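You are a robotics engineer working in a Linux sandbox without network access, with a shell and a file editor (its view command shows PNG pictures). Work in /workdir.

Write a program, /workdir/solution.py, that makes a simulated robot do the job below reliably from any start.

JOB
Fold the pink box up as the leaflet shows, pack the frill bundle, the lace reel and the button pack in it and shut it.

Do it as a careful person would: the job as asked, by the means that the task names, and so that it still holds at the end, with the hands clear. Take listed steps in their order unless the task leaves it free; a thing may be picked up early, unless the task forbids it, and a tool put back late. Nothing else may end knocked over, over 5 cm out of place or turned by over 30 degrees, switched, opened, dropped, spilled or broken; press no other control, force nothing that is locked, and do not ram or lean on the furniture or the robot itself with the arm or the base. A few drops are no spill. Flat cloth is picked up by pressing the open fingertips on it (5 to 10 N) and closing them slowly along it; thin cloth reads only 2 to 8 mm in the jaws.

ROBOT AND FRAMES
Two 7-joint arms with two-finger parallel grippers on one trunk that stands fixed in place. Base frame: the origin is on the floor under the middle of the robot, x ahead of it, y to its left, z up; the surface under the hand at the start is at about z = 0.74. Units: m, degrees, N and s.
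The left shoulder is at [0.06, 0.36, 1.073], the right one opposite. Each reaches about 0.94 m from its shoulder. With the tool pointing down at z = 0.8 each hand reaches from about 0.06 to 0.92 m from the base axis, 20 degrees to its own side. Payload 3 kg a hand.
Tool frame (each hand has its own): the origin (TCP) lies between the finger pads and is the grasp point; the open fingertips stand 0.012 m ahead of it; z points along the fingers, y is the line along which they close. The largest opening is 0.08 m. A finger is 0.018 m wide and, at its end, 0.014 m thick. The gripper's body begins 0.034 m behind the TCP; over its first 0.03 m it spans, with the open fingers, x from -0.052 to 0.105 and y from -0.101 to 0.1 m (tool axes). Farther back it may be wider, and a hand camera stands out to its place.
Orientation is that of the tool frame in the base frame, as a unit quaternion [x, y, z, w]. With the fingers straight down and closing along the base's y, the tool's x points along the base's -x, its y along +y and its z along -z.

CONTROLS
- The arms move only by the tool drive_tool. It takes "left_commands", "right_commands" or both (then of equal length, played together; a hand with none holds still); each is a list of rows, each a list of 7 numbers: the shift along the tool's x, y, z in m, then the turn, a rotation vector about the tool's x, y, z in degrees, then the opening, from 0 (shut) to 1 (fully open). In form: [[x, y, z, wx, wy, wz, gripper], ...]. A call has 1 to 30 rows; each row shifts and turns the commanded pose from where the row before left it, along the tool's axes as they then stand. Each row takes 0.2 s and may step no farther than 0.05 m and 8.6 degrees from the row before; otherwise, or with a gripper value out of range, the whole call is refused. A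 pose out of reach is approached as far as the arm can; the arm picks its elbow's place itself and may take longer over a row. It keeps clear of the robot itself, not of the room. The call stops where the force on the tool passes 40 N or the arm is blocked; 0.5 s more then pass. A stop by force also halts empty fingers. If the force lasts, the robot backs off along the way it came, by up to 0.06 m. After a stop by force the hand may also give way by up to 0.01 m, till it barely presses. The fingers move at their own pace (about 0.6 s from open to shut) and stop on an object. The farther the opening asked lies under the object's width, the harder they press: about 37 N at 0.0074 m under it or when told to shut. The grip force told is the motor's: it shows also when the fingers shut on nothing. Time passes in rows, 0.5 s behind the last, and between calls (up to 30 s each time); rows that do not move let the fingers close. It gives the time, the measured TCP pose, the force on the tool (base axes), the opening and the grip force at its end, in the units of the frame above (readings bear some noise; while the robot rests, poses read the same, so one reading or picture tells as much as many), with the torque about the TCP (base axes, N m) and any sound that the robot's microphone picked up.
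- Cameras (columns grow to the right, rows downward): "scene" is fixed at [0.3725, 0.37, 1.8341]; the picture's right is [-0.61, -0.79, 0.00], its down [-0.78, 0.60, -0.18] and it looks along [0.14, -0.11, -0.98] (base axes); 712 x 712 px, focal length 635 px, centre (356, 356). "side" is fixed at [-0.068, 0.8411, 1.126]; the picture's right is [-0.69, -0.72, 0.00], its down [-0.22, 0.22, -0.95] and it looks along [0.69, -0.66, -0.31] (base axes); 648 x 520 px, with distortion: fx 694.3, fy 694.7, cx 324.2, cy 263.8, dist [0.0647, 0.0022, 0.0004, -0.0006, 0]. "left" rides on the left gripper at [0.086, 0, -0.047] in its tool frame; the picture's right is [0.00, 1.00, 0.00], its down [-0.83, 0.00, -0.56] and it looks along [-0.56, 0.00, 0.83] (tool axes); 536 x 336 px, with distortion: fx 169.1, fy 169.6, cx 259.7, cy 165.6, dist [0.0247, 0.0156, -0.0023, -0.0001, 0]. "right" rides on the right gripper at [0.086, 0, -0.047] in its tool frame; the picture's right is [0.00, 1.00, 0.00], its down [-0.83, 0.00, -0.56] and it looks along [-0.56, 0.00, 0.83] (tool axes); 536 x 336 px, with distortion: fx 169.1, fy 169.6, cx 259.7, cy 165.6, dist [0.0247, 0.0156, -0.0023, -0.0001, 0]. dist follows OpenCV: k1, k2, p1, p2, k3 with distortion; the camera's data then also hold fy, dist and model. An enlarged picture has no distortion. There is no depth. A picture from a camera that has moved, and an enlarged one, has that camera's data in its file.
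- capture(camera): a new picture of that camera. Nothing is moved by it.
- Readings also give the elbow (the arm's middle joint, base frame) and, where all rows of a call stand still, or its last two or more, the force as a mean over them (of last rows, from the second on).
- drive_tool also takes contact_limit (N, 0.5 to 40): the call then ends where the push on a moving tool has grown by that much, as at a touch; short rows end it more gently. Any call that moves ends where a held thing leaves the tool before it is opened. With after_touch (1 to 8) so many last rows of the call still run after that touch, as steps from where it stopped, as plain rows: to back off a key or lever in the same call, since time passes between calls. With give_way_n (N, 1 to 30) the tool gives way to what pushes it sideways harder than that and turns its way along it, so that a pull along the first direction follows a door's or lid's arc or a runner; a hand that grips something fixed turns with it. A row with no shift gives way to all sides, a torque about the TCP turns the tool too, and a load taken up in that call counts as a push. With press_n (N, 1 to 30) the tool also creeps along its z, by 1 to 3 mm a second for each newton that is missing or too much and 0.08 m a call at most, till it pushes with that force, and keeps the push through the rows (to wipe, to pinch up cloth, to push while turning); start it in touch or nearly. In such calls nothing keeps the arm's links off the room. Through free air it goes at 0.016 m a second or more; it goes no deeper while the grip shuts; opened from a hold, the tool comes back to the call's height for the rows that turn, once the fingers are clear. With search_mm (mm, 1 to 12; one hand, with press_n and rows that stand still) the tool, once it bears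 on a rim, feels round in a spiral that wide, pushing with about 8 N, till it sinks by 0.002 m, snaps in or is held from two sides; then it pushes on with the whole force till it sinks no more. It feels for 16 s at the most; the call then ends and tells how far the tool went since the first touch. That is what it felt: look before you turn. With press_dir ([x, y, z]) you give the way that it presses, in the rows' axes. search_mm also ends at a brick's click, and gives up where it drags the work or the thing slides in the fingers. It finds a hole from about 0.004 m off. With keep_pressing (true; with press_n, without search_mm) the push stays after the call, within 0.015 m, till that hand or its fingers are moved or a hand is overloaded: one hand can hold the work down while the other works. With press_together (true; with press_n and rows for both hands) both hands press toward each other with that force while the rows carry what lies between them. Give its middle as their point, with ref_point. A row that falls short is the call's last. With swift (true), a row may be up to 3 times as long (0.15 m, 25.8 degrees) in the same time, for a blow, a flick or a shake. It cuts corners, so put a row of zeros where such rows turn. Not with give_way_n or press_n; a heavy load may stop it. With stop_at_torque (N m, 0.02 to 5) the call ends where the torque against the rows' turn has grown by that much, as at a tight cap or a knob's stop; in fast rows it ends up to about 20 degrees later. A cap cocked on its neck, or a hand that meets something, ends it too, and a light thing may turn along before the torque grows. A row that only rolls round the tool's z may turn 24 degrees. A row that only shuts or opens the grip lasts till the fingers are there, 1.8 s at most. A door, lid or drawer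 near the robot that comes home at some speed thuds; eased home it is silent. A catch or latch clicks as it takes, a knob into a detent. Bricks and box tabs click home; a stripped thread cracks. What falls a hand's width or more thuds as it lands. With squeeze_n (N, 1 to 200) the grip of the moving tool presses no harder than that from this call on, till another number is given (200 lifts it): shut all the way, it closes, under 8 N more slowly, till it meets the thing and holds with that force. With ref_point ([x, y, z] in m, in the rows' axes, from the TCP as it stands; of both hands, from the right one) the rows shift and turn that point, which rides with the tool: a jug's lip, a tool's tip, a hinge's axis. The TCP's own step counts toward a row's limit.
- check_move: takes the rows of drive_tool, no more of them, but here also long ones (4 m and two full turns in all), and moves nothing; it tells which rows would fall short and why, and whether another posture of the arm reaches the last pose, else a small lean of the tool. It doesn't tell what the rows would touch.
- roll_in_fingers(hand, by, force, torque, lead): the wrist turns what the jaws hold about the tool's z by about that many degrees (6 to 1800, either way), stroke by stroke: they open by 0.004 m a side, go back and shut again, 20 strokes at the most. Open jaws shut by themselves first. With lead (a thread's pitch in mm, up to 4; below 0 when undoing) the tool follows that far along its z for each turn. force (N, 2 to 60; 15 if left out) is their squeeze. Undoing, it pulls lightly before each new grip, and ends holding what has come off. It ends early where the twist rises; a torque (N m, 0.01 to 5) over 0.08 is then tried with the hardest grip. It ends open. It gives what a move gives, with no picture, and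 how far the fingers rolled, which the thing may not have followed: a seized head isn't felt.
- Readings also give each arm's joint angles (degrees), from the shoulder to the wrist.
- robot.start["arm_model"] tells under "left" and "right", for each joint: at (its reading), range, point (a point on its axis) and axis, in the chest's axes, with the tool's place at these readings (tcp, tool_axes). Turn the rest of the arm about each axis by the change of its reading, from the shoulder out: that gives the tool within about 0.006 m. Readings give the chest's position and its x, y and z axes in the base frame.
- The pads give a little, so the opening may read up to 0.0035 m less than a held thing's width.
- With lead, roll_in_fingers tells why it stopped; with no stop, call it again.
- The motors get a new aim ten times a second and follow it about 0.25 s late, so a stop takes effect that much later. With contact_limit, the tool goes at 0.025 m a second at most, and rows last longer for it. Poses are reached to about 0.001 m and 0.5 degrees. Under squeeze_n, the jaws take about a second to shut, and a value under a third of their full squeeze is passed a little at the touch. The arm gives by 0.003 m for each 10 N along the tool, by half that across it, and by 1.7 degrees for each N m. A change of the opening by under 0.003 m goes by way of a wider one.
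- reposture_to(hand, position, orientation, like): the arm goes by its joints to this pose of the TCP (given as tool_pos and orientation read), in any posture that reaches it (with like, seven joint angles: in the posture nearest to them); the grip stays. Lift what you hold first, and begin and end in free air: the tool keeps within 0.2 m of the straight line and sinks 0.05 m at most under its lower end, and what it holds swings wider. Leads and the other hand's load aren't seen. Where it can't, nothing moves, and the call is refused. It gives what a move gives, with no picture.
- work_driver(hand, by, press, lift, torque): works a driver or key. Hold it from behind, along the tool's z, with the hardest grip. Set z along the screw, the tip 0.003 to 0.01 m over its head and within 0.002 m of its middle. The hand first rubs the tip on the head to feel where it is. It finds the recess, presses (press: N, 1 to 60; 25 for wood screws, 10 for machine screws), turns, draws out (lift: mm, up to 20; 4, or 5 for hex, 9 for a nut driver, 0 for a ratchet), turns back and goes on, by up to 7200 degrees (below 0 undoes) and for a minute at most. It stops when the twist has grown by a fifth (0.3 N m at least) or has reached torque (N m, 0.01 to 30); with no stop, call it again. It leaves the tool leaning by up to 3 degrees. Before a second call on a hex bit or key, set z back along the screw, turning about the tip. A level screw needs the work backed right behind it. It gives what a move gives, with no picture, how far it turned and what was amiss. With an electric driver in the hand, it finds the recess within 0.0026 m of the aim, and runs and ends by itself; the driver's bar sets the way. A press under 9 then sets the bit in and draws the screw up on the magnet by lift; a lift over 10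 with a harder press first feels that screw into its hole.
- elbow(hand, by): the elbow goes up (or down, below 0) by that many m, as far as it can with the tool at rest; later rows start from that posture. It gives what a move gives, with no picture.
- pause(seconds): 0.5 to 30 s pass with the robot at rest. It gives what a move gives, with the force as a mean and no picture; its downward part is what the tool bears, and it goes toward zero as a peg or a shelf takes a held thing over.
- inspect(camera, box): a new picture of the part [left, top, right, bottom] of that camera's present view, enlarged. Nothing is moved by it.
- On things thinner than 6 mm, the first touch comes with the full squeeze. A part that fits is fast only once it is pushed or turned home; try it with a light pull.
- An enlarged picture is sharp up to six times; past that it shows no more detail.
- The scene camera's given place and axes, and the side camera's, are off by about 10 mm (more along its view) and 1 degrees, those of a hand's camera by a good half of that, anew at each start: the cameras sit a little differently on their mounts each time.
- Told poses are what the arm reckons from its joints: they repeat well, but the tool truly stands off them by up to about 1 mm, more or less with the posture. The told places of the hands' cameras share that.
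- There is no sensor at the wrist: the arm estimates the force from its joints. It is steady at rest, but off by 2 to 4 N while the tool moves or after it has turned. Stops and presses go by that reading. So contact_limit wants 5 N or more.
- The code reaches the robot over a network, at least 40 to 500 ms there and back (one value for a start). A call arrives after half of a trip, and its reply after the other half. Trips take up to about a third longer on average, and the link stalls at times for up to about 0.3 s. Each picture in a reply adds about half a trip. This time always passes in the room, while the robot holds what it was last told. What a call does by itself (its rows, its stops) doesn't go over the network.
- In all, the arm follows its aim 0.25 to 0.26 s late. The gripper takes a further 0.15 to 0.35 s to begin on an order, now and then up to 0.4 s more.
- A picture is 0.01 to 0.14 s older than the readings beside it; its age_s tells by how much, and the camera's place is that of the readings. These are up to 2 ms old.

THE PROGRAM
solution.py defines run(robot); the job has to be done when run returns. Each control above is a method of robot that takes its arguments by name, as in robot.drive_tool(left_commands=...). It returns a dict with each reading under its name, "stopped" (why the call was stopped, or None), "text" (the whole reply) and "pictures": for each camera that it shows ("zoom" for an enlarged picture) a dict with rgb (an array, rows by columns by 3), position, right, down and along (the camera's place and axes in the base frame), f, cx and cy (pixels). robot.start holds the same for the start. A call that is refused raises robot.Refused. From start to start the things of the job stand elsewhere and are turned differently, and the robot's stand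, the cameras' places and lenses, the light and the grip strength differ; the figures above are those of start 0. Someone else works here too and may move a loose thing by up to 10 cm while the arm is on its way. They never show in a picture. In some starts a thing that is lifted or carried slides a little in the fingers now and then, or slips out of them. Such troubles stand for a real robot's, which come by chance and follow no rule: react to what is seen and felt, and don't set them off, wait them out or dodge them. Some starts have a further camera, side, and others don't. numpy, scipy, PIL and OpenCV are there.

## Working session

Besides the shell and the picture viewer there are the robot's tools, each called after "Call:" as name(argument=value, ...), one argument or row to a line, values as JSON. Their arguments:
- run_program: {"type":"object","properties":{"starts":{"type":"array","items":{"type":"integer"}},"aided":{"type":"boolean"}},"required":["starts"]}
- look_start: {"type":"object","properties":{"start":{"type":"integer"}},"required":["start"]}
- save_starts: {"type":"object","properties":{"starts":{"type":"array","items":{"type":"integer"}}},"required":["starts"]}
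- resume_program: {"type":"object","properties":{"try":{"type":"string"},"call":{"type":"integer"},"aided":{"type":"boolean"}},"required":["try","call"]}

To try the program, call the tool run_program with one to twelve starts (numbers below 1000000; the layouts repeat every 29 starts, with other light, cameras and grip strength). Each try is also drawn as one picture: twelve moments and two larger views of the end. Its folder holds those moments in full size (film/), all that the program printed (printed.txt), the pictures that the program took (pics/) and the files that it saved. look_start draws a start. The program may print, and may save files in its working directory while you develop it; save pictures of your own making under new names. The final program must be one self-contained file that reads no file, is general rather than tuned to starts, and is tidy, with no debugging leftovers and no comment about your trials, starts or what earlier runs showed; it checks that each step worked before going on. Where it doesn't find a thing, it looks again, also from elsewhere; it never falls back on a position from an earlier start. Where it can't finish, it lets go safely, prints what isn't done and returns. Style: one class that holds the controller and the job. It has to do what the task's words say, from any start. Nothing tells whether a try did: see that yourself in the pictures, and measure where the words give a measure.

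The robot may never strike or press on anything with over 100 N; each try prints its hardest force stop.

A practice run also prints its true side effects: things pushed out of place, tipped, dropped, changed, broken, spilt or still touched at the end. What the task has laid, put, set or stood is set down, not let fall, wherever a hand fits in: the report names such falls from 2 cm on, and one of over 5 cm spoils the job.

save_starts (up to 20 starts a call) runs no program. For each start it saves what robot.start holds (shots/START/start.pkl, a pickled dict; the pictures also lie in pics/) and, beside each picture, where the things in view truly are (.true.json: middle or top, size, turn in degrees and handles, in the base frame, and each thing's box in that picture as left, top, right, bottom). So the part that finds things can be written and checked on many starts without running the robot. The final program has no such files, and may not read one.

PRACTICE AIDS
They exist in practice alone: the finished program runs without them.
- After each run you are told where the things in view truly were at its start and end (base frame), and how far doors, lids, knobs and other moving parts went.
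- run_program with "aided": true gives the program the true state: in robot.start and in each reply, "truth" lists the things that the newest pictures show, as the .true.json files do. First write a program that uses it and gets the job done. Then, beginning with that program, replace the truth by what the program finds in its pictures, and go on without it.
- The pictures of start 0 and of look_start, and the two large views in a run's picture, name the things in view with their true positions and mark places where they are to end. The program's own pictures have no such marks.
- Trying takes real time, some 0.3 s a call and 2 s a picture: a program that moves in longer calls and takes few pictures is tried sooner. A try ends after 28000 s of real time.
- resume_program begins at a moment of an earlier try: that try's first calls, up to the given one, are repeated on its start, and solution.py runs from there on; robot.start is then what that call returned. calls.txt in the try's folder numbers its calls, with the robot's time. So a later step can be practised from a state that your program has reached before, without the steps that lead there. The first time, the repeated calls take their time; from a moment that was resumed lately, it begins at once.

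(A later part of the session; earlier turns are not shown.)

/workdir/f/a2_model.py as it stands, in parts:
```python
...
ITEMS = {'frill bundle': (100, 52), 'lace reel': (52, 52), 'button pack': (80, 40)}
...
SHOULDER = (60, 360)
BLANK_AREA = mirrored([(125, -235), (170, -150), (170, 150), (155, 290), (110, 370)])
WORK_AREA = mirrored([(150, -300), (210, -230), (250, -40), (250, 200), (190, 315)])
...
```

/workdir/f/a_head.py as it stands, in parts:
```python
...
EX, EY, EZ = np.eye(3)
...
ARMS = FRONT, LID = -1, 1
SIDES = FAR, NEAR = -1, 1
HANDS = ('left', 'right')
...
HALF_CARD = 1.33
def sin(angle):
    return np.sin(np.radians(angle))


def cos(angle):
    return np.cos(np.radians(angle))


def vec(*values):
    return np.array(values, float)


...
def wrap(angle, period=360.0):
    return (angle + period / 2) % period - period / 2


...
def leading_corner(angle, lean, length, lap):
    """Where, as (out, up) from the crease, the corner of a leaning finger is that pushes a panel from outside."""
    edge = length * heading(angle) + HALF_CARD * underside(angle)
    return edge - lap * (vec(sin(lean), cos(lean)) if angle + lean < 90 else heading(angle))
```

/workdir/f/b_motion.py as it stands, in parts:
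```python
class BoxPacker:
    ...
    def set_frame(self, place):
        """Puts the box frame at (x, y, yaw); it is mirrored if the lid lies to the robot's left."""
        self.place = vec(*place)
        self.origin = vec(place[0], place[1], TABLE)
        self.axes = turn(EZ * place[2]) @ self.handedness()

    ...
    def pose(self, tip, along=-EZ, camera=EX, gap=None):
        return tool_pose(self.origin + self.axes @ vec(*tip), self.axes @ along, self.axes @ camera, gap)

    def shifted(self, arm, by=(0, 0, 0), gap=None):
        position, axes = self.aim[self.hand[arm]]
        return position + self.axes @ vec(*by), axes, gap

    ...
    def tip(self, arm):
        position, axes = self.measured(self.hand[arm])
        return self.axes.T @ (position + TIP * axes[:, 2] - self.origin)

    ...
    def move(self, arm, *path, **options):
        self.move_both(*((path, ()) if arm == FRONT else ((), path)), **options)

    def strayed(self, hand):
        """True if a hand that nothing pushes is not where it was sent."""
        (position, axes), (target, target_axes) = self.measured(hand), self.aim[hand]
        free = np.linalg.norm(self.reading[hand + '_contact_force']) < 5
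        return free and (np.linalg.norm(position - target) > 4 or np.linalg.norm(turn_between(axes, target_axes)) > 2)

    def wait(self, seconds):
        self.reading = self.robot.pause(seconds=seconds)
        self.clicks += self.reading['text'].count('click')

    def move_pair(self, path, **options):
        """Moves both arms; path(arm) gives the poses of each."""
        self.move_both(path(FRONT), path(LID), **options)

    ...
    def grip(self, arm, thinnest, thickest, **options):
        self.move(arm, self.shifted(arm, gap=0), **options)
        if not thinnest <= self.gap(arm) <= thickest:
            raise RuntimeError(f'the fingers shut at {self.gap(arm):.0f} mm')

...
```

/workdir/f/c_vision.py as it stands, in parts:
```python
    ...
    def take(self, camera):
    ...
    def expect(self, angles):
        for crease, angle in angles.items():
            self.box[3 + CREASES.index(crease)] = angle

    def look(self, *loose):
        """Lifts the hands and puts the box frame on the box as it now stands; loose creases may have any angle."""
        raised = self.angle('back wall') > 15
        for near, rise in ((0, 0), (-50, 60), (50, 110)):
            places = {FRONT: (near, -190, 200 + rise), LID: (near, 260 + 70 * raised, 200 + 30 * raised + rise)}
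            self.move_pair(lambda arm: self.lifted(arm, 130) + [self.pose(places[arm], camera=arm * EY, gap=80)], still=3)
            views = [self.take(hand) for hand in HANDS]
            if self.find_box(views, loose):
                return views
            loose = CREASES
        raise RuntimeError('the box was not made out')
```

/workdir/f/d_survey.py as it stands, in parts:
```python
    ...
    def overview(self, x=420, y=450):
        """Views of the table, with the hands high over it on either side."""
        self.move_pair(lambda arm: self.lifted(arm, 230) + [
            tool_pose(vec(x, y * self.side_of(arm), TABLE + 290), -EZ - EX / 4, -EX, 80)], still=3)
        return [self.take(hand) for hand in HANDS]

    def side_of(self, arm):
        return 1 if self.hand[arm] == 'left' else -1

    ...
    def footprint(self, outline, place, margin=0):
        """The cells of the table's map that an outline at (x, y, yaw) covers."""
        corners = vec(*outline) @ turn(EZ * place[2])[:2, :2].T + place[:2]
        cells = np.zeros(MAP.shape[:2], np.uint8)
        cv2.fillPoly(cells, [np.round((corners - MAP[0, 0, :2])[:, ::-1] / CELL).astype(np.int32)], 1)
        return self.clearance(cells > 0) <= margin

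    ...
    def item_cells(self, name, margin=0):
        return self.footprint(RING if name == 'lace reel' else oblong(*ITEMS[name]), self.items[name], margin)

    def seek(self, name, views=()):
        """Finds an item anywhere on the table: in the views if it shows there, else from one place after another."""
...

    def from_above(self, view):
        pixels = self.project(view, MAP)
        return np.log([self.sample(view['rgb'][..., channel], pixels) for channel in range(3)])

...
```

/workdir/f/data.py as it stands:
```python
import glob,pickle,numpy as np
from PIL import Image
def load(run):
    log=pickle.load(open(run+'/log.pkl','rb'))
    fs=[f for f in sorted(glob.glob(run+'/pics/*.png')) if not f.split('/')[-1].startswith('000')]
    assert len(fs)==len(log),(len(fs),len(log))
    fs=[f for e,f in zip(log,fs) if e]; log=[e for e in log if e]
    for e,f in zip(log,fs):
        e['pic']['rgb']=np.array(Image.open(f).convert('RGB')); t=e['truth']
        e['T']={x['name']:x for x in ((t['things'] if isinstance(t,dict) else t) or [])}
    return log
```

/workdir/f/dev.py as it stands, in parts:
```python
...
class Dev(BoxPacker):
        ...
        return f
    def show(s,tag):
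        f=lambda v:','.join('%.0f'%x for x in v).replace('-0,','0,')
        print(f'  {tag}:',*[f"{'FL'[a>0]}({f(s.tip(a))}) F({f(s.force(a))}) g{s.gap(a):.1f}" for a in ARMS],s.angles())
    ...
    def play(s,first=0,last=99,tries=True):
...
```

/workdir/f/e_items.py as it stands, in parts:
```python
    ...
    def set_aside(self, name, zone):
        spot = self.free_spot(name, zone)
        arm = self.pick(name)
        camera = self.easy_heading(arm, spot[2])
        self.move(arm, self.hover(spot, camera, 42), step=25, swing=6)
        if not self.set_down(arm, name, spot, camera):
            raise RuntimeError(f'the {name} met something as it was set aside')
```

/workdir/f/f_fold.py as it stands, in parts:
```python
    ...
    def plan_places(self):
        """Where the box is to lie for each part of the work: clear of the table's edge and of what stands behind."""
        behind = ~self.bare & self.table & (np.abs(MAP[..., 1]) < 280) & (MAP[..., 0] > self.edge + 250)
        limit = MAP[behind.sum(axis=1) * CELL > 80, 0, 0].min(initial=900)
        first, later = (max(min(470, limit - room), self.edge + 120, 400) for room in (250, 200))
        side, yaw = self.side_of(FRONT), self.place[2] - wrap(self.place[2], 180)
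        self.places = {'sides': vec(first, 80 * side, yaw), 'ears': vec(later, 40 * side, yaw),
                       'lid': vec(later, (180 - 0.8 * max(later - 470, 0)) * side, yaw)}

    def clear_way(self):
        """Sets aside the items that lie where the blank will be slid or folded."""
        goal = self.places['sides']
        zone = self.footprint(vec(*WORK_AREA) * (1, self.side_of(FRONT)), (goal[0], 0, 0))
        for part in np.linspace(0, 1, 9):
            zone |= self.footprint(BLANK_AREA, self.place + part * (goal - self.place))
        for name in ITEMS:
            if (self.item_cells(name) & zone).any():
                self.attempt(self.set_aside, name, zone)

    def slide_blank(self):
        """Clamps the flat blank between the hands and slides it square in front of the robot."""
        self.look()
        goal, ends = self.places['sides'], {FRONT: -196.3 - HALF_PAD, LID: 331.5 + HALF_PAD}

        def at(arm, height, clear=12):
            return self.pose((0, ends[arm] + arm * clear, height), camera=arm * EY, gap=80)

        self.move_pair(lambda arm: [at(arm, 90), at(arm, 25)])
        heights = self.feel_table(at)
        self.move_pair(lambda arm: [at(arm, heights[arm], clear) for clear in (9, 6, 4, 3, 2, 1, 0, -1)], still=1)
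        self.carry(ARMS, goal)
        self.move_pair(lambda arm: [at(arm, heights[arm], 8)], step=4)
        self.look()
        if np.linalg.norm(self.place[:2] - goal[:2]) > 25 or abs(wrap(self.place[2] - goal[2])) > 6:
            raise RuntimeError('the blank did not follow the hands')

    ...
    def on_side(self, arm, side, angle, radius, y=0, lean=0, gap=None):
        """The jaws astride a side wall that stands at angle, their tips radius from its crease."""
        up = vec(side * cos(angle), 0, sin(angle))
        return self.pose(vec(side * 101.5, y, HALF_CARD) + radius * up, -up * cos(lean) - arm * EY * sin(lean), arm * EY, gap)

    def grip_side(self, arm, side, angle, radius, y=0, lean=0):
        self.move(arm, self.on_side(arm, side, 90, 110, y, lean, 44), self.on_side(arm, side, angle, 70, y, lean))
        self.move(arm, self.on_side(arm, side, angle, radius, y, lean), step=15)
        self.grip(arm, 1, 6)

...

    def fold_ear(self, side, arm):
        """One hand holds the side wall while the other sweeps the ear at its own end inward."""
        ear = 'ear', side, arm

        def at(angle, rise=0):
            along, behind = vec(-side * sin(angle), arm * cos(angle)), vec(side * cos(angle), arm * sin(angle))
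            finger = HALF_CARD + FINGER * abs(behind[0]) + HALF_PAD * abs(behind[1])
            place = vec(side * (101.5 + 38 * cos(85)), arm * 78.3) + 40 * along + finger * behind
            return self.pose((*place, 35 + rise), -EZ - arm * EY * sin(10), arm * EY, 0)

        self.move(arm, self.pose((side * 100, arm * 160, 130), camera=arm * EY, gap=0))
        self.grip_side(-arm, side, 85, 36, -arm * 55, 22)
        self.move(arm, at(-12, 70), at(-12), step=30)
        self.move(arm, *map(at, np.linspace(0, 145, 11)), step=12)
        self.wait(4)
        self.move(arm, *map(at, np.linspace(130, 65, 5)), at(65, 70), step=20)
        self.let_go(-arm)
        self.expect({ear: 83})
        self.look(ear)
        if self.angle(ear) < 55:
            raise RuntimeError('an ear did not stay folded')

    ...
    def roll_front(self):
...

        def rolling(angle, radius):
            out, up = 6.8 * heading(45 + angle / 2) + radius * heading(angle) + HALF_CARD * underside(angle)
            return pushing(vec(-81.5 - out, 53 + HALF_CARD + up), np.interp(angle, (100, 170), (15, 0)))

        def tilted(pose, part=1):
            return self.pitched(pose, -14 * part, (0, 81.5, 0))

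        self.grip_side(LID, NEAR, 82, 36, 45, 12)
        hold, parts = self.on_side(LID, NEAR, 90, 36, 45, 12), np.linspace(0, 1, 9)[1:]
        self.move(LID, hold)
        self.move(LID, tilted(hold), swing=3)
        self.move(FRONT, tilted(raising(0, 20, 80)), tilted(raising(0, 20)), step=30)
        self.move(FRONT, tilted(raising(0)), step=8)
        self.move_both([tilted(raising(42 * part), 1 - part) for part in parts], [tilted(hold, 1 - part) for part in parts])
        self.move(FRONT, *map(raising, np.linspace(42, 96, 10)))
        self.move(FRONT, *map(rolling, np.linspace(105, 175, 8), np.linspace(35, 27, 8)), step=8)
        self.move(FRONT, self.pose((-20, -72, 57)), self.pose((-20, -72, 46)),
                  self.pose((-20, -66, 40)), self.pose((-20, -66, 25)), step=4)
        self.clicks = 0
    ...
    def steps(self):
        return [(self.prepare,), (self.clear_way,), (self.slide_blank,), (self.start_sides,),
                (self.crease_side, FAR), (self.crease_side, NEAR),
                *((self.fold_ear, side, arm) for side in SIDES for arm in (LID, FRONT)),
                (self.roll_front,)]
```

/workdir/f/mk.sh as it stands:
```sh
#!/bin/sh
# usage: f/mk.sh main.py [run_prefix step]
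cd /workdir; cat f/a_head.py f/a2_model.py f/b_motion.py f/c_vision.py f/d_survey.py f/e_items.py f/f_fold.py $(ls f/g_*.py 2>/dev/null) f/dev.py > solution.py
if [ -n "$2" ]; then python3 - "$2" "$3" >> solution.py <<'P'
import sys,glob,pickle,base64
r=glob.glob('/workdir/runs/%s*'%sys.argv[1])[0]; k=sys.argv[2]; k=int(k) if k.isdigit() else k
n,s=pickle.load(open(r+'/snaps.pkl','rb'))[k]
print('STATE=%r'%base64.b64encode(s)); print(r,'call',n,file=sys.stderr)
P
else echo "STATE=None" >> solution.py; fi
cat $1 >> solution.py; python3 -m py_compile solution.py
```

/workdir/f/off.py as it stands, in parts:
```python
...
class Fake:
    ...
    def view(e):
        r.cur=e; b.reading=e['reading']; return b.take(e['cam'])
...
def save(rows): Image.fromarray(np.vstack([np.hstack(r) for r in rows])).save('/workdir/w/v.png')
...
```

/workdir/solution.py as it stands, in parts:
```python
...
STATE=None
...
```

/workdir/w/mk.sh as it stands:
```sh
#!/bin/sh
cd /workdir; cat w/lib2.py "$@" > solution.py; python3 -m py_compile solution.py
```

View /workdir/w/leaf.png

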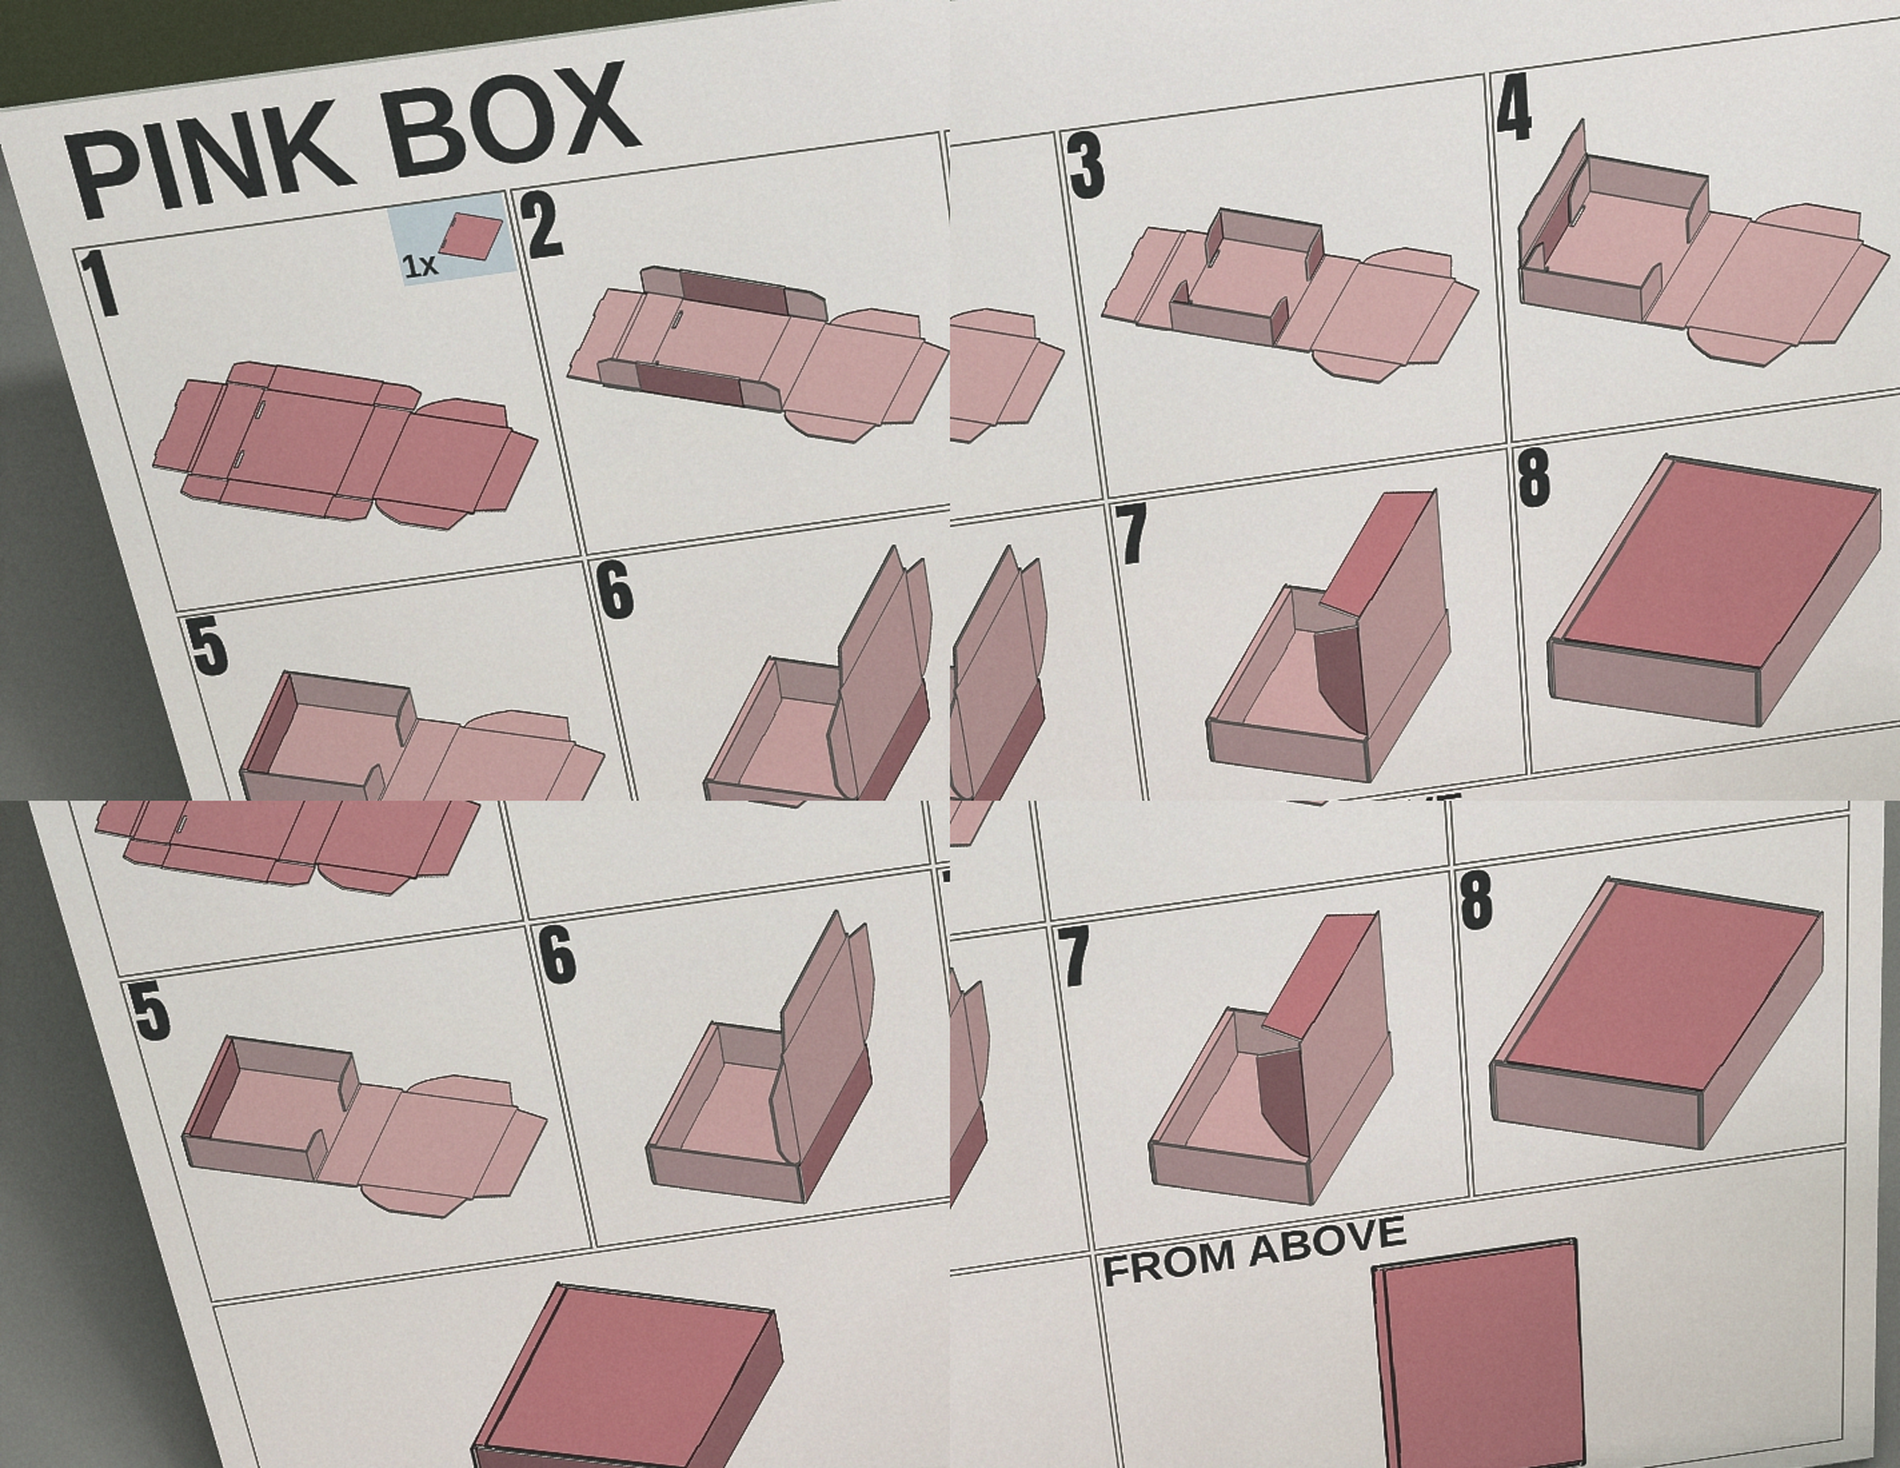

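```bash
cd /workdir; python3 - <<'E'
import pickle,numpy as np
np.set_printoptions(precision=0,suppress=True,linewidth=200)
for r in ('037_start20','037_start9','035_start15'):
    L=pickle.load(open(f'runs/{r}/log.pkl','rb')); print(r); last=None
    for e in L:
        if e and e['cam']=='left' and e['tag'] not in('prepare','clear_way'):
            R=e['reading']; print(e['tag'][:8],np.array(R['left_joint angles']),np.array(R['left_elbow'])*1000,np.array(R['right_joint angles']),np.array(R['right_elbow'])*1000)
import glob
s=pickle.load(open(glob.glob('shots/0/start.pkl')[0],'rb'))
for j in s['arm_model']['left']['joints'] if 'joints' in s['arm_model']['left'] else [s['arm_model']['left']]: print(j)
E
```

```text
037_start20
slide_bl [  3. -34.   8. 170.   7.  44. -65.] [ -50.  354. 1380.] [ 56.   5. -28. 132.   3.  43. -84.] [ 147. -298. 1382.]
slide_bl [ -49.  -54.   68.  158.   56.   64. -116.] [ -38.  131. 1284.] [ 60. -20. -35. 156. -17.  42. -50.] [  78. -423. 1393.]
start_si [-17. -28.  36. 162.  23.  44. -92.] [ -10.  288. 1384.] [ 60. -20. -34. 156. -17.  42. -50.] [  79. -421. 1393.]
crease_s [-17. -21.  39. 156.  20.  42. -85.] [  24.  294. 1391.] [ 57. -20. -38. 155. -18.  42. -56.] [  78. -425. 1392.]
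crease_s [-17. -22.  39. 156.  20.  42. -84.] [  21.  294. 1390.] [ 46. -18. -27. 156. -12.  41. -61.] [  69. -404. 1396.]
fold_ear [-17. -21.  39. 156.  20.  42. -84.] [  22.  294. 1390.] [ 42. -17. -22. 156. -10.  41. -62.] [  67. -397. 1397.]
fold_ear [-29. -27.  52. 156.  31.  46. -92.] [   4.  255. 1377.] [ 44. -17. -24. 156. -10.  41. -62.] [  67. -400. 1397.]
fold_ear [-34. -31.  58. 156.  36.  48. -96.] [  -3.  233. 1367.] [ 21. -16.  -0. 156.   0.  40. -70.] [  52. -363. 1399.]
037_start9
slide_bl [   5.   18.   -2.  113.    0.   49. -118.] [ 234.  346. 1349.] [ 25.  -3.  14. 141.   1.  41. -21.] [ 111. -315. 1392.]
slide_bl [ 23.  -4. -12. 143.  -1.  41. -78.] [ 120.  353. 1394.] [-10.   0.  31. 138.  -0.  42. -68.] [ 138. -330. 1389.]
start_si [ 22.  -4. -11. 142.  -2.  41. -78.] [ 123.  351. 1393.] [ -6.   0.  27. 138.  -0.  42. -68.] [ 138. -330. 1389.]
crease_s [ 21.  -2.  -5. 141.  -0.  42. -74.] [ 127.  342. 1392.] [ -8.  -2.  25. 140.   1.  42. -74.] [ 127. -334. 1392.]
crease_s [ 21.  -2.  -5. 141.  -0.  42. -74.] [ 128.  342. 1392.] [ -2.  -2.  19. 140.   1.  42. -73.] [ 127. -335. 1392.]
fold_ear [ 21.  -2.  -5. 140.  -0.  42. -75.] [ 131.  341. 1391.] [ -8.  -2.  25. 140.   1.  42. -73.] [ 128. -334. 1391.]
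fold_ear [ 18.  -1.  -3. 140.   0.  42. -75.] [ 133.  340. 1391.] [ -9.  -2.  26. 140.   1.  42. -73.] [ 129. -334. 1391.]
fold_ear [ 14.  -1.   2. 139.   0.  42. -76.] [ 135.  339. 1390.] [-10.  -2.  27. 140.   1.  42. -73.] [ 130. -334. 1391.]
fold_ear [ 21.  -1.  -5. 139.  -0.  42. -76.] [ 136.  339. 1390.] [-13.  -2.  30. 140.   1.  42. -73.] [ 131. -334. 1391.]
035_start15
slide_bl [ 40. -22.  -7. 161.  -4.  41. -29.] [  34.  395. 1397.] [ 25.  -1.  -8. 139.   0.  42. -97.] [ 134. -338. 1390.]
slide_bl [ -48.  -48.   76.  149.   56.   62. -104.] [ -27.  140. 1298.] [ 33. -17. -15. 156.  -7.  40. -66.] [  58. -386. 1399.]
start_si [ 35. -13.  -9. 153.  -3.  40. -62.] [  75.  366. 1399.] [ 36. -17. -17. 156.  -7.  40. -65.] [  60. -389. 1398.]
crease_s [ 33. -13.  -7. 152.  -2.  40. -63.] [  75.  363. 1399.] [ 36. -17. -17. 156.  -7.  40. -64.] [  60. -390. 1398.]
crease_s [ 33. -12.  -7. 152.  -2.  40. -63.] [  77.  361. 1399.] [ 28. -16. -10. 156.  -4.  41. -67.] [  58. -377. 1399.]
fold_ear [ 26. -11.  -0. 151.   0.  40. -66.] [  77.  353. 1399.] [ 31. -16. -12. 156.  -5.  41. -66.] [  59. -380. 1399.]
fold_ear [ 26. -11.  -0. 151.  -0.  40. -66.] [  78.  351. 1399.] [ 11. -16.   8. 156.   4.  41. -72.] [  49. -350. 1399.]
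fold_ear [ 32. -11.  -7. 150.  -2.  40. -65.] [  83.  358. 1399.] [  7. -16.  13. 155.   5.  41. -73.] [  48. -343. 1399.]
{'at': [2.91, -20.35, 4.83, 152.86, 2.28, 47.47, 5.9], 'range': [[-164.0, 164.0], [-99.0, 99.0], [-164.0, 164.0], [6.0, 174.0], [-164.0, 164.0], [-33.0, 179.0], [-209.0, 119.0]], 'point': [[0.06, 0.36, 0.0], [0.06, 0.36, 0.0], [-0.0498, 0.3656, 0.2963], [0.0269, 0.3547, 0.3249], [0.3634, 0.3167, 0.1259], [0.3634, 0.3167, 0.1259], [0.4508, 0.3076, 0.0189]], 'axis': [[0.0, 0.0, -1.0], [0.0507, 0.9987, 0.0], [0.3474, -0.0176, -0.9376], [0.1294, 0.9912, 0.0293], [-0.7328, 0.0757, 0.6762], [0.1028, 0.9947, 0.0001], [0.0004, -0.0001, 1.0]], 'slides': [False, False, False, False, False, False, False], 'tcp': [0.4508, 0.3076, -0.0811], 'tool_axes': [[-1.0, 0.0, 0.0004], [0.0, 1.0, 0.0001], [-0.0004, 0.0001, -1.0]]}
```

```bash
cd /workdir; python3 - <<'E'
import re
p='f/f_fold.py'; s=open(p).read()
a=s.index("        first, later = (max("); b=s.index("    def slide_blank")
s=s[:a]+'''        bench = max(min(480, limit - 180), self.edge + 120, 420)
        side, yaw = self.side_of(FRONT), self.place[2] - wrap(self.place[2], 180)
        self.places = {'walls': vec(bench, 40 * side, yaw), 'lid': vec(bench, (180 - 0.8 * max(bench - 480, 0)) * side, yaw)}

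    def clear_way(self):
        """Sets aside the items that lie where the blank will be slid or folded."""
        goal = self.places['walls']
        zone = self.footprint(vec(*WORK_AREA) * (1, self.side_of(FRONT)), (goal[0], 0, 0))
        for part in np.linspace(0, 1, 9):
            zone |= self.footprint(BLANK_AREA, self.place + part * (goal - self.place))
        for _ in range(8):
            in_the_way = [name for name in ITEMS if (self.item_cells(name) & zone).any()]
            if not in_the_way:
                return
            self.set_aside(in_the_way[0], zone)
            self.seek_items(self.overview())
        raise RuntimeError('the items are still in the way')

'''+s[b:]
s=s.replace("self.places['sides']","self.places['walls']")
a=s.index("    def grip_side"); b=s.index("    def fold_ear")
s=s[:a]+'''    def grip_side(self, arm, side, y, lean):
        angle = min(90, self.angle(('side', side)))
        self.move(arm, self.on_side(arm, side, 90, 110, y, lean, 44), self.on_side(arm, side, angle, 70, y, lean))
        self.move(arm, self.on_side(arm, side, angle, 36, y, lean), self.on_side(arm, side, 90, 36, y, lean), step=15)
        self.grip(arm, 1, 6)

    def crease_sides(self):
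        """Each hand in turn holds its side wall while the other bends its own so far that it springs back upright."""
        def pushing(arm, angle, clear=0, rise=0):
            out, up = leading_corner(angle, 0, 53, 14)
            return self.pose((arm * (101.5 + out + clear - 25), arm * 55, HALF_CARD + up + rise),
                             -EZ * cos(14) - arm * EY * sin(14), arm * EY, 50)

        def holding(arm, gap):
            return self.on_side(arm, arm, 90, 37, arm * 55, 20, gap)

        first = {arm: self.angle(('side', arm)) for arm in ARMS}
        self.move_pair(lambda arm: [pushing(arm, first[arm], 10, 90), pushing(arm, first[arm], 10, 40)])
        self.move_pair(lambda arm: [pushing(arm, first[arm], 10)], step=15)
        self.move_pair(lambda arm: [pushing(arm, angle) for angle in np.linspace(first[arm], 100, 10)], step=8)
        for arm in ARMS:
            self.move(-arm, holding(-arm, 50), step=8)
            self.grip(-arm, 1, 6)
            self.move(arm, self.shifted(arm, gap=50), still=3)
            self.move(arm, *(pushing(arm, angle) for angle in np.linspace(100, 150, 9)), step=8)
            self.wait(6)
            self.move(arm, *(pushing(arm, angle) for angle in np.linspace(140, 100, 5)), step=8)
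        self.move(FRONT, self.shifted(FRONT, gap=50))
        self.move_pair(lambda arm: [holding(arm, 50), self.on_side(arm, arm, 90, 110, arm * 55, 20)], step=15)
        walls = [('side', side) for side in SIDES]
        self.expect(dict.fromkeys(walls, 89))
        self.look(*walls)
        if min(map(self.angle, walls)) < 80:
            raise RuntimeError('a side wall did not stay upright')

'''+s[b:]
s=s.replace("self.grip_side(-arm, side, 85, 36, -arm * 55, 22)","self.grip_side(-arm, side, -arm * 55, 22)")
s=s.replace("vec(side * (101.5 + 38 * cos(85)), arm * 78.3)","vec(side * 101.5, arm * 78.3)")
s=s.replace("""        self.grip_side(LID, NEAR, 82, 36, 45, 12)
        hold, parts = self.on_side(LID, NEAR, 90, 36, 45, 12), np.linspace(0, 1, 9)[1:]
        self.move(LID, hold)
""","""        self.grip_side(LID, NEAR, 45, 12)
        hold, parts = self.on_side(LID, NEAR, 90, 36, 45, 12), np.linspace(0, 1, 9)[1:]
""")
s=s.replace("                (self.crease_side, FAR), (self.crease_side, NEAR),\n","                (self.crease_sides,),\n")
open(p,'w').write(s)

p='f/d_survey.py'; s=open(p).read()
s=s.replace("""        for name in ITEMS:
            self.seek(name, [view for view in views if view['camera'] in HANDS])
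""","""        self.seek_items([view for view in views if view['camera'] in HANDS])
""")
s=s.replace("""    def from_above(self""","""    def seek_items(self, views):
        for name in ITEMS:
            self.seek(name, views)

    def from_above(self""")
open(p,'w').write(s)

p='f/b_motion.py'; s=open(p).read()
s=s.replace("""    def wait(self, seconds):""","""    def raise_elbows(self):
        \"\"\"Brings back up an elbow that has swung to the side.\"\"\"
        for hand, side in zip(HANDS, (1, -1)):
            tool, elbow = (vec(*self.reading[hand + part][:2]) * 1000 - vec(*SHOULDER) * (1, side)
                           for part in ('_tool_pos', '_elbow'))
            if abs(tool[0] * elbow[1] - tool[1] * elbow[0]) > 45 * np.linalg.norm(tool):
                self.reading = self.robot.elbow(hand=hand, by=0.15)

    def wait(self, seconds):""")
open(p,'w').write(s)
p='f/c_vision.py'; s=open(p).read()
s=s.replace("""gap=80)], still=3)
            views = [self.take(hand) for hand in HANDS]
            if self.find_box""","""gap=80)], still=3)
            self.raise_elbows()
            views = [self.take(hand) for hand in HANDS]
            if self.find_box""")
open(p,'w').write(s)
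p='f/dev.py'; s=open(p).read()
s=s.replace("    def show(s,tag):","""    def raise_elbows(s):
        n=s.robot.n; e=[s.reading[h+'_elbow'] for h in HANDS]; super().raise_elbows()
        if s.robot.n>n and s.verbose: print('  elbow',np.multiply(e,1000).ravel(),np.multiply([s.reading[h+'_elbow'] for h in HANDS],1000).ravel(),s.strayed('left'),s.strayed('right'))
    def show(s,tag):""")
open(p,'w').write(s)
E
cat > f/m1.py <<'E'
def run(robot):
    d=Dev(robot,STATE); d.guided=True; d.play(tries=False)
E
f/mk.sh f/m1.py; grep -n "elbow" runs/037_start20/calls.txt | head -3
```

```text
(no output)
```

Call:
run_program(
  starts=[9,20],
  aided=true,
)

```text
start 9: the program ran to its end; ended at 102 s after 53 calls; force stops 1, the hardest at 40 N; side effects: none; picture: runs/038_start9/film.png
truly, at the start (base frame, m): pink box middle [0.565, 0.156, 0.741], turned 149.0 degrees; frill bundle middle [0.526, 0.456, 0.75], turned -107.0 degrees; pink box inside top [0.564, 0.155, 0.743], turned 149.0 degrees; lace reel middle [0.509, -0.227, 0.75], turned 30.0 degrees; button pack middle [0.643, -0.34, 0.75], turned -81.0 degrees; pink box right front ear middle [0.512, 0.315, 0.741], turned to -0.0 degrees (shut 90.0, open 0.0); pink box right side middle [0.456, 0.223, 0.741], turned to 0.0 degrees (shut 90.0, open 0.0); pink box front wall middle [0.621, 0.249, 0.741], turned to -0.0 degrees (shut 90.0, open 0.0); pink box wall top middle [0.637, 0.274, 0.741], turned to -0.0 degrees (shut 90.0, open 0.0); pink box inner wall middle [0.652, 0.299, 0.741], turned to -0.0 degrees (shut 90.0, open 0.0); pink box left lid wing middle [0.554, -0.088, 0.741], turned to 0.0 degrees (shut 90.0, open 0.0); pink box right back ear middle [0.4, 0.131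, 0.741], turned to 0.0 degrees (shut 90.0, open 0.0); pink box lid flap middle [0.404, -0.108, 0.741], turned to 0.0 degrees (shut 90.0, open 0.0); pink box lid middle [0.455, -0.024, 0.741], turned to -0.0 degrees (shut 90.0, open 0.0); pink box back wall middle [0.509, 0.064, 0.741], turned to -0.0 degrees (shut 90.0, open 0.0); pink box left back ear middle [0.618, -0.002, 0.741], turned to 0.0 degrees (shut 90.0, open 0.0)
truly, at the end (base frame, m): pink box middle [0.565, 0.156, 0.741], turned 149.0 degrees; frill bundle middle [0.526, 0.456, 0.75], turned -107.0 degrees; pink box inside top [0.564, 0.155, 0.743], turned 149.0 degrees; lace reel middle [0.51, -0.371, 0.75], turned 29.0 degrees; button pack middle [0.609, -0.384, 0.75], turned -89.0 degrees; pink box lid flap middle [0.404, -0.108, 0.741], turned to 0.0 degrees (shut 90.0, open 0.0); pink box inner wall middle [0.652, 0.299, 0.741], turned to -0.0 degrees (shut 90.0, open 0.0); pink box wall top middle [0.637, 0.274, 0.741], turned to -0.0 degrees (shut 90.0, open 0.0); pink box front wall middle [0.621, 0.249, 0.741], turned to -0.0 degrees (shut 90.0, open 0.0); pink box lid middle [0.455, -0.024, 0.741], turned to -0.0 degrees (shut 90.0, open 0.0); pink box left front ear middle [0.73, 0.181, 0.741], turned to -0.0 degrees (shut 90.0, open 0.0); pink box right front ear middle [0.512, 0.315, 0.741], turned to -0.0 degrees (shut 90.0, open 0.0); pink box right lid wing middle [0.353, 0.034, 0.741], turned to 0.0 degrees (shut 90.0, open 0.0); pink box left lid wing middle [0.554, -0.088, 0.741], turned to 0.0 degrees (shut 90.0, open 0.0); pink box back wall middle [0.509, 0.064, 0.741], turned to -0.0 degrees (shut 90.0, open 0.0); pink box left side middle [0.674, 0.09, 0.741], turned to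 0.0 degrees (shut 90.0, open 0.0)
truly, parts that move: pink box right front ear turns from 90 (shut) to 0 (open) degrees: -0 at the start, -0 to -0 on the way, -0 at the end; pink box right side turns from 90 (shut) to 0 (open) degrees: 0 at the start, 0 to 0 on the way, 0 at the end; pink box front wall turns from 90 (shut) to 0 (open) degrees: -0 at the start, -0 to -0 on the way, -0 at the end; pink box wall top turns from 90 (shut) to 0 (open) degrees: -0 at the start, -0 to -0 on the way, -0 at the end; pink box inner wall turns from 90 (shut) to 0 (open) degrees: -0 at the start, -0 to -0 on the way, -0 at the end; pink box left lid wing turns from 90 (shut) to 0 (open) degrees: 0 at the start, 0 to 0 on the way, 0 at the end; pink box right back ear turns from 90 (shut) to 0 (open) degrees: 0 at the start, 0 to 0 on the way, 0 at the end; pink box lid flap turns from 90 (shut) to 0 (open) degrees: 0 at the start, 0 to 0 on the way, 0 at the end
0 prepar;   frill z368 0.87 e[2.9 1.3 1.1]
1 clear_; 2 slide_;   STOP 53: F(0,-218,1) F(3,0,0) g79.8 L(0,353,1) F(1,1,1) g79.5  |0,-0 y0 t0
    []
FAILED stopped in row 3 (right hand): the force on the tool passed its limit at 40 N (the readings are from after the stop); the commanded pose is now the measured one
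t 101.5 calls 53 bench [np.float64(515.0), np.float64(515.0)]  |0,-0 y0 t0

start 20: the program ran to its end; ended at 51 s after 40 calls; force stops 0; side effects: none; picture: runs/038_start20/film.png
truly, at the start (base frame, m): pink box middle [0.426, 0.13, 0.741], turned -160.0 degrees; frill bundle middle [0.494, 0.364, 0.75], turned 103.0 degrees; pink box inside top [0.427, 0.129, 0.743], turned -160.0 degrees; lace reel middle [0.596, -0.277, 0.75], turned -36.0 degrees; button pack middle [0.466, -0.29, 0.75], turned 88.0 degrees; pink box lid flap middle [0.533, -0.16, 0.741], turned to 0.0 degrees (shut 90.0, open 0.0); pink box lid middle [0.499, -0.068, 0.741], turned to 0.0 degrees (shut 90.0, open 0.0); box leaflet middle [0.744, 0.097, 0.873], turned -86.0 degrees; pink box left front ear middle [0.509, 0.276, 0.741], turned to -0.0 degrees (shut 90.0, open 0.0); pink box left side middle [0.546, 0.175, 0.741], turned to 0.0 degrees (shut 90.0, open 0.0); pink box right lid wing middle [0.39, -0.112, 0.741], turned to 0.0 degrees (shut 90.0, open 0.0); pink box left lid wing middle [0.61, -0.03, 0.741], turned to 0.0 degrees (shut 90.0, open 0.0); pink box back wall middle [0.463, 0.029, 0.741], turned to -0.0 degrees (shut 90.0, open 0.0); pink box left back ear middle [0.583, 0.074, 0.741], turned to 0.0 degrees (shut 90.0, open 0.0); pink box right back ear middle [0.343, -0.015, 0.741], turned to 0.0 degrees (shut 90.0, open 0.0); pink scarf middle [0.695, 0.508, 0.758], its own corners [[0.734, 0.483, 0.741], [0.795, 0.59, 0.741], [0.6, 0.601, 0.741], [0.566, 0.441, 0.741]], 37% lying open
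truly, at the end (base frame, m): pink box middle [0.426, 0.13, 0.741], turned -160.0 degrees; frill bundle middle [0.494, 0.364, 0.75], turned 103.0 degrees; pink box inside top [0.427, 0.129, 0.743], turned -160.0 degrees; lace reel middle [0.596, -0.277, 0.75], turned -36.0 degrees; button pack middle [0.466, -0.29, 0.75], turned 88.0 degrees; pink box left front ear middle [0.509, 0.276, 0.741], turned to -0.0 degrees (shut 90.0, open 0.0); pink box lid flap middle [0.533, -0.16, 0.741], turned to 0.0 degrees (shut 90.0, open 0.0); pink box lid middle [0.499, -0.068, 0.741], turned to 0.0 degrees (shut 90.0, open 0.0); pink box inner wall middle [0.368, 0.288, 0.741], turned to -0.0 degrees (shut 90.0, open 0.0); pink box wall top middle [0.378, 0.26, 0.741], turned to -0.0 degrees (shut 90.0, open 0.0); pink box left lid wing middle [0.61, -0.03, 0.741], turned to 0.0 degrees (shut 90.0, open 0.0); pink box right lid wing middle [0.39, -0.112, 0.741], turned to 0.0 degrees (shut 90.0, open 0.0); pink box front wall middle [0.389, 0.232, 0.741], turned to -0.0 degrees (shut 90.0, open 0.0); pink box back wall middle [0.463, 0.029, 0.741], turned to -0.0 degrees (shut 90.0, open 0.0); pink box left side middle [0.546, 0.175, 0.741], turned to 0.0 degrees (shut 90.0, open 0.0); pink box left back ear middle [0.583, 0.074, 0.741], turned to 0.0 degrees (shut 90.0, open 0.0)
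truly, parts that move: pink box lid flap turns from 90 (shut) to 0 (open) degrees: 0 at the start, 0 to 0 on the way, 0 at the end; pink box lid turns from 90 (shut) to 0 (open) degrees: 0 at the start, 0 to 0 on the way, 0 at the end; pink box left front ear turns from 90 (shut) to 0 (open) degrees: -0 at the start, -0 to -0 on the way, -0 at the end; pink box left side turns from 90 (shut) to 0 (open) degrees: 0 at the start, 0 to 0 on the way, 0 at the end; pink box right lid wing turns from 90 (shut) to 0 (open) degrees: 0 at the start, 0 to 0 on the way, 0 at the end; pink box left lid wing turns from 90 (shut) to 0 (open) degrees: 0 at the start, 0 to 0 on the way, 0 at the end; pink box back wall turns from 90 (shut) to 0 (open) degrees: -0 at the start, -0 to -0 on the way, -0 at the end; pink box left back ear turns from 90 (shut) to 0 (open) degrees: 0 at the start, 0 to 0 on the way, 0 at the end
0 prepar;   frill z368 0.80 e[-4.2  1.1  0.5]
1 clear_;   frill z189 0.89 e[-0.3  3.7  2.2]
  frill z109 0.80 e[-4.5 13.1  2.4]
  frill z108 0.80 e[-4.1 13.4  1.8]
  frill z108 0.81 e[-4.6 13.4  2.2]
  frill z109 0.80 e[-4.5 12.8  2.6]
  frill z108 0.80 e[-3.2 13.5  1.4]
  frill z109 0.80 e[-4.5 13.   2.6]
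FAILED the frill bundle does not lie where it is seen
t 50.4 calls 40 bench [np.float64(445.0), np.float64(445.0)]  |-0,0 y-0 t0
```

```bash
cd /workdir; tail -7 runs/038_start9/calls.txt | cut -c1-420; ls runs/038_start20/pics | tail -14; grep -n "" runs/035_start0/calls.txt | tail -4 | cut -c1-300; cat f/off.py; ls runs/038_start9
```

```text
47 92.9 s drive_tool
48 94.5 s elbow
49 94.9 s capture
50 95.6 s capture
51 98.2 s drive_tool
52 99.7 s drive_tool
53 101.5 s drive_tool
032_left.json
032_left.png
035_left.json
035_left.png
037_left.json
037_left.png
039_left.json
039_left.png
042_left.json
042_left.png
044_left.json
044_left.png
046_left.json
046_left.png
60:60 121.6 s drive_tool
61:61 123.2 s drive_tool
62:62 124.4 s drive_tool
63:63 126.3 s drive_tool
# offline harness: builds a BoxPacker on logged pictures
import sys; sys.path.insert(0,'/workdir/f')
from data import *
import cv2
src=''.join(open('/workdir/f/'+f+'.py').read() for f in ('a_head','a2_model','b_motion','c_vision','d_survey','e_items','f_fold'))
exec(compile(src,'sol','exec'))
np.set_printoptions(precision=1,suppress=True,linewidth=200)
class Fake:
    def __init__(s,log): s.log=log; s.start=log[0]['reading']
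    def capture(s,camera): return {'pictures':{camera:s.cur['pic']}}
def make(run):
    L=load(run); r=Fake(L); b=BoxPacker(r)
    def view(e):
        r.cur=e; b.reading=e['reading']; return b.take(e['cam'])
    T={}
    for e in L: T.update(e['T'])
    return b,L,view,T
def save(rows): Image.fromarray(np.vstack([np.hstack(r) for r in rows])).save('/workdir/w/v.png')
def g8(x): 
    o=np.repeat((np.nan_to_num(x)*255).astype(np.uint8)[...,None],3,-1); o[np.isnan(x)]=(0,0,120); return o
def truebox(T):
    b=T['pink box']; a=b['yaw']
    for m,n in (('pink box lid flap','pink box inner wall'),('pink box back wall','pink box front wall')):
        if m in T and n in T and (abs(T[m]['now'])<1 and abs(T[n]['now'])<1 or 'back' in m):
            v=np.array(T[m]['pivot'])-T[n]['pivot']; a=np.degrees(np.arctan2(v[1],v[0]))-90; break
    return vec(b['centre'][0]*1000,b['centre'][1]*1000,a)
def err(s,t): return np.r_[s[:2]-t[:2],wrap(s[2]-t[2])]
def draw(b,thing,state,v,rgb,k=2):
    im=cv2.resize(rgb,None,fx=k,fy=k,interpolation=cv2.INTER_CUBIC)
    pts,pl,n,seen,sh=b.contour(thing,state,v,3); px=b.project(v,b.placed(thing,state,pts,pl))
    for p,s in zip(px,sh): cv2.circle(im,tuple(np.round((p+.5)*k-.5).astype(int)),1,(0,255,0) if abs(s)<1.3 else (255,255,0) if s==s else (255,0,0),-1)
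    return im
calls.txt
film
film.png
log.pkl
pics
printed.txt
snaps.pkl
solution.py
```

```bash
cd /workdir; cat > f/m2.py <<'E'
def run(robot):
    d=Dev(robot); d.verbose=True; d.set_frame((565,156,149)); print(d.reading['text'][-900:])
    for k in range(6):
        try: d.move_pair(lambda arm:[d.shifted(arm,(0,0,-1.2))],still=1)
        except RuntimeError as e: print(e); break
        print(d.tip(-1),d.tip(1),d.reading['right_wrist_torque'])
E
f/mk.sh f/m2.py; python3 - <<'E'
from PIL import Image
import glob
r='runs/038_start20/pics/'
ims=[Image.open(r+f).convert('RGB') for f in ('032_left.png','046_left.png')]
fs=sorted(glob.glob('runs/038_start9/film/*.png')); print(fs[-3:])
M=Image.new('RGB',(1072,336))
for i,m in enumerate(ims): M.paste(m,(536*i,0))
M=M.resize((1608,504),Image.BICUBIC); M.save('w/v.png')
E
ls runs/038_start20/pics | head -40 | tr '\n' ' '
```

```text
['runs/038_start9/film/09_86s.png', 'runs/038_start9/film/10_98s.png', 'runs/038_start9/film/11_102s.png']
000_left.json 000_left.png 000_right.json 000_right.png 000_scene.json 000_scene.png 000_side.json 000_side.png 002_left.json 002_left.png 003_right.json 003_right.png 004_scene.json 004_scene.png 006_left.json 006_left.png 007_right.json 007_right.png 010_left.json 010_left.png 011_right.json 011_right.png 013_left.json 013_left.png 014_right.json 014_right.png 017_left.json 017_left.png 018_right.json 018_right.png 021_left.json 021_left.png 023_left.json 023_left.png 025_left.json 025_left.png 028_left.json 028_left.png 030_left.json 030_left.png 
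```

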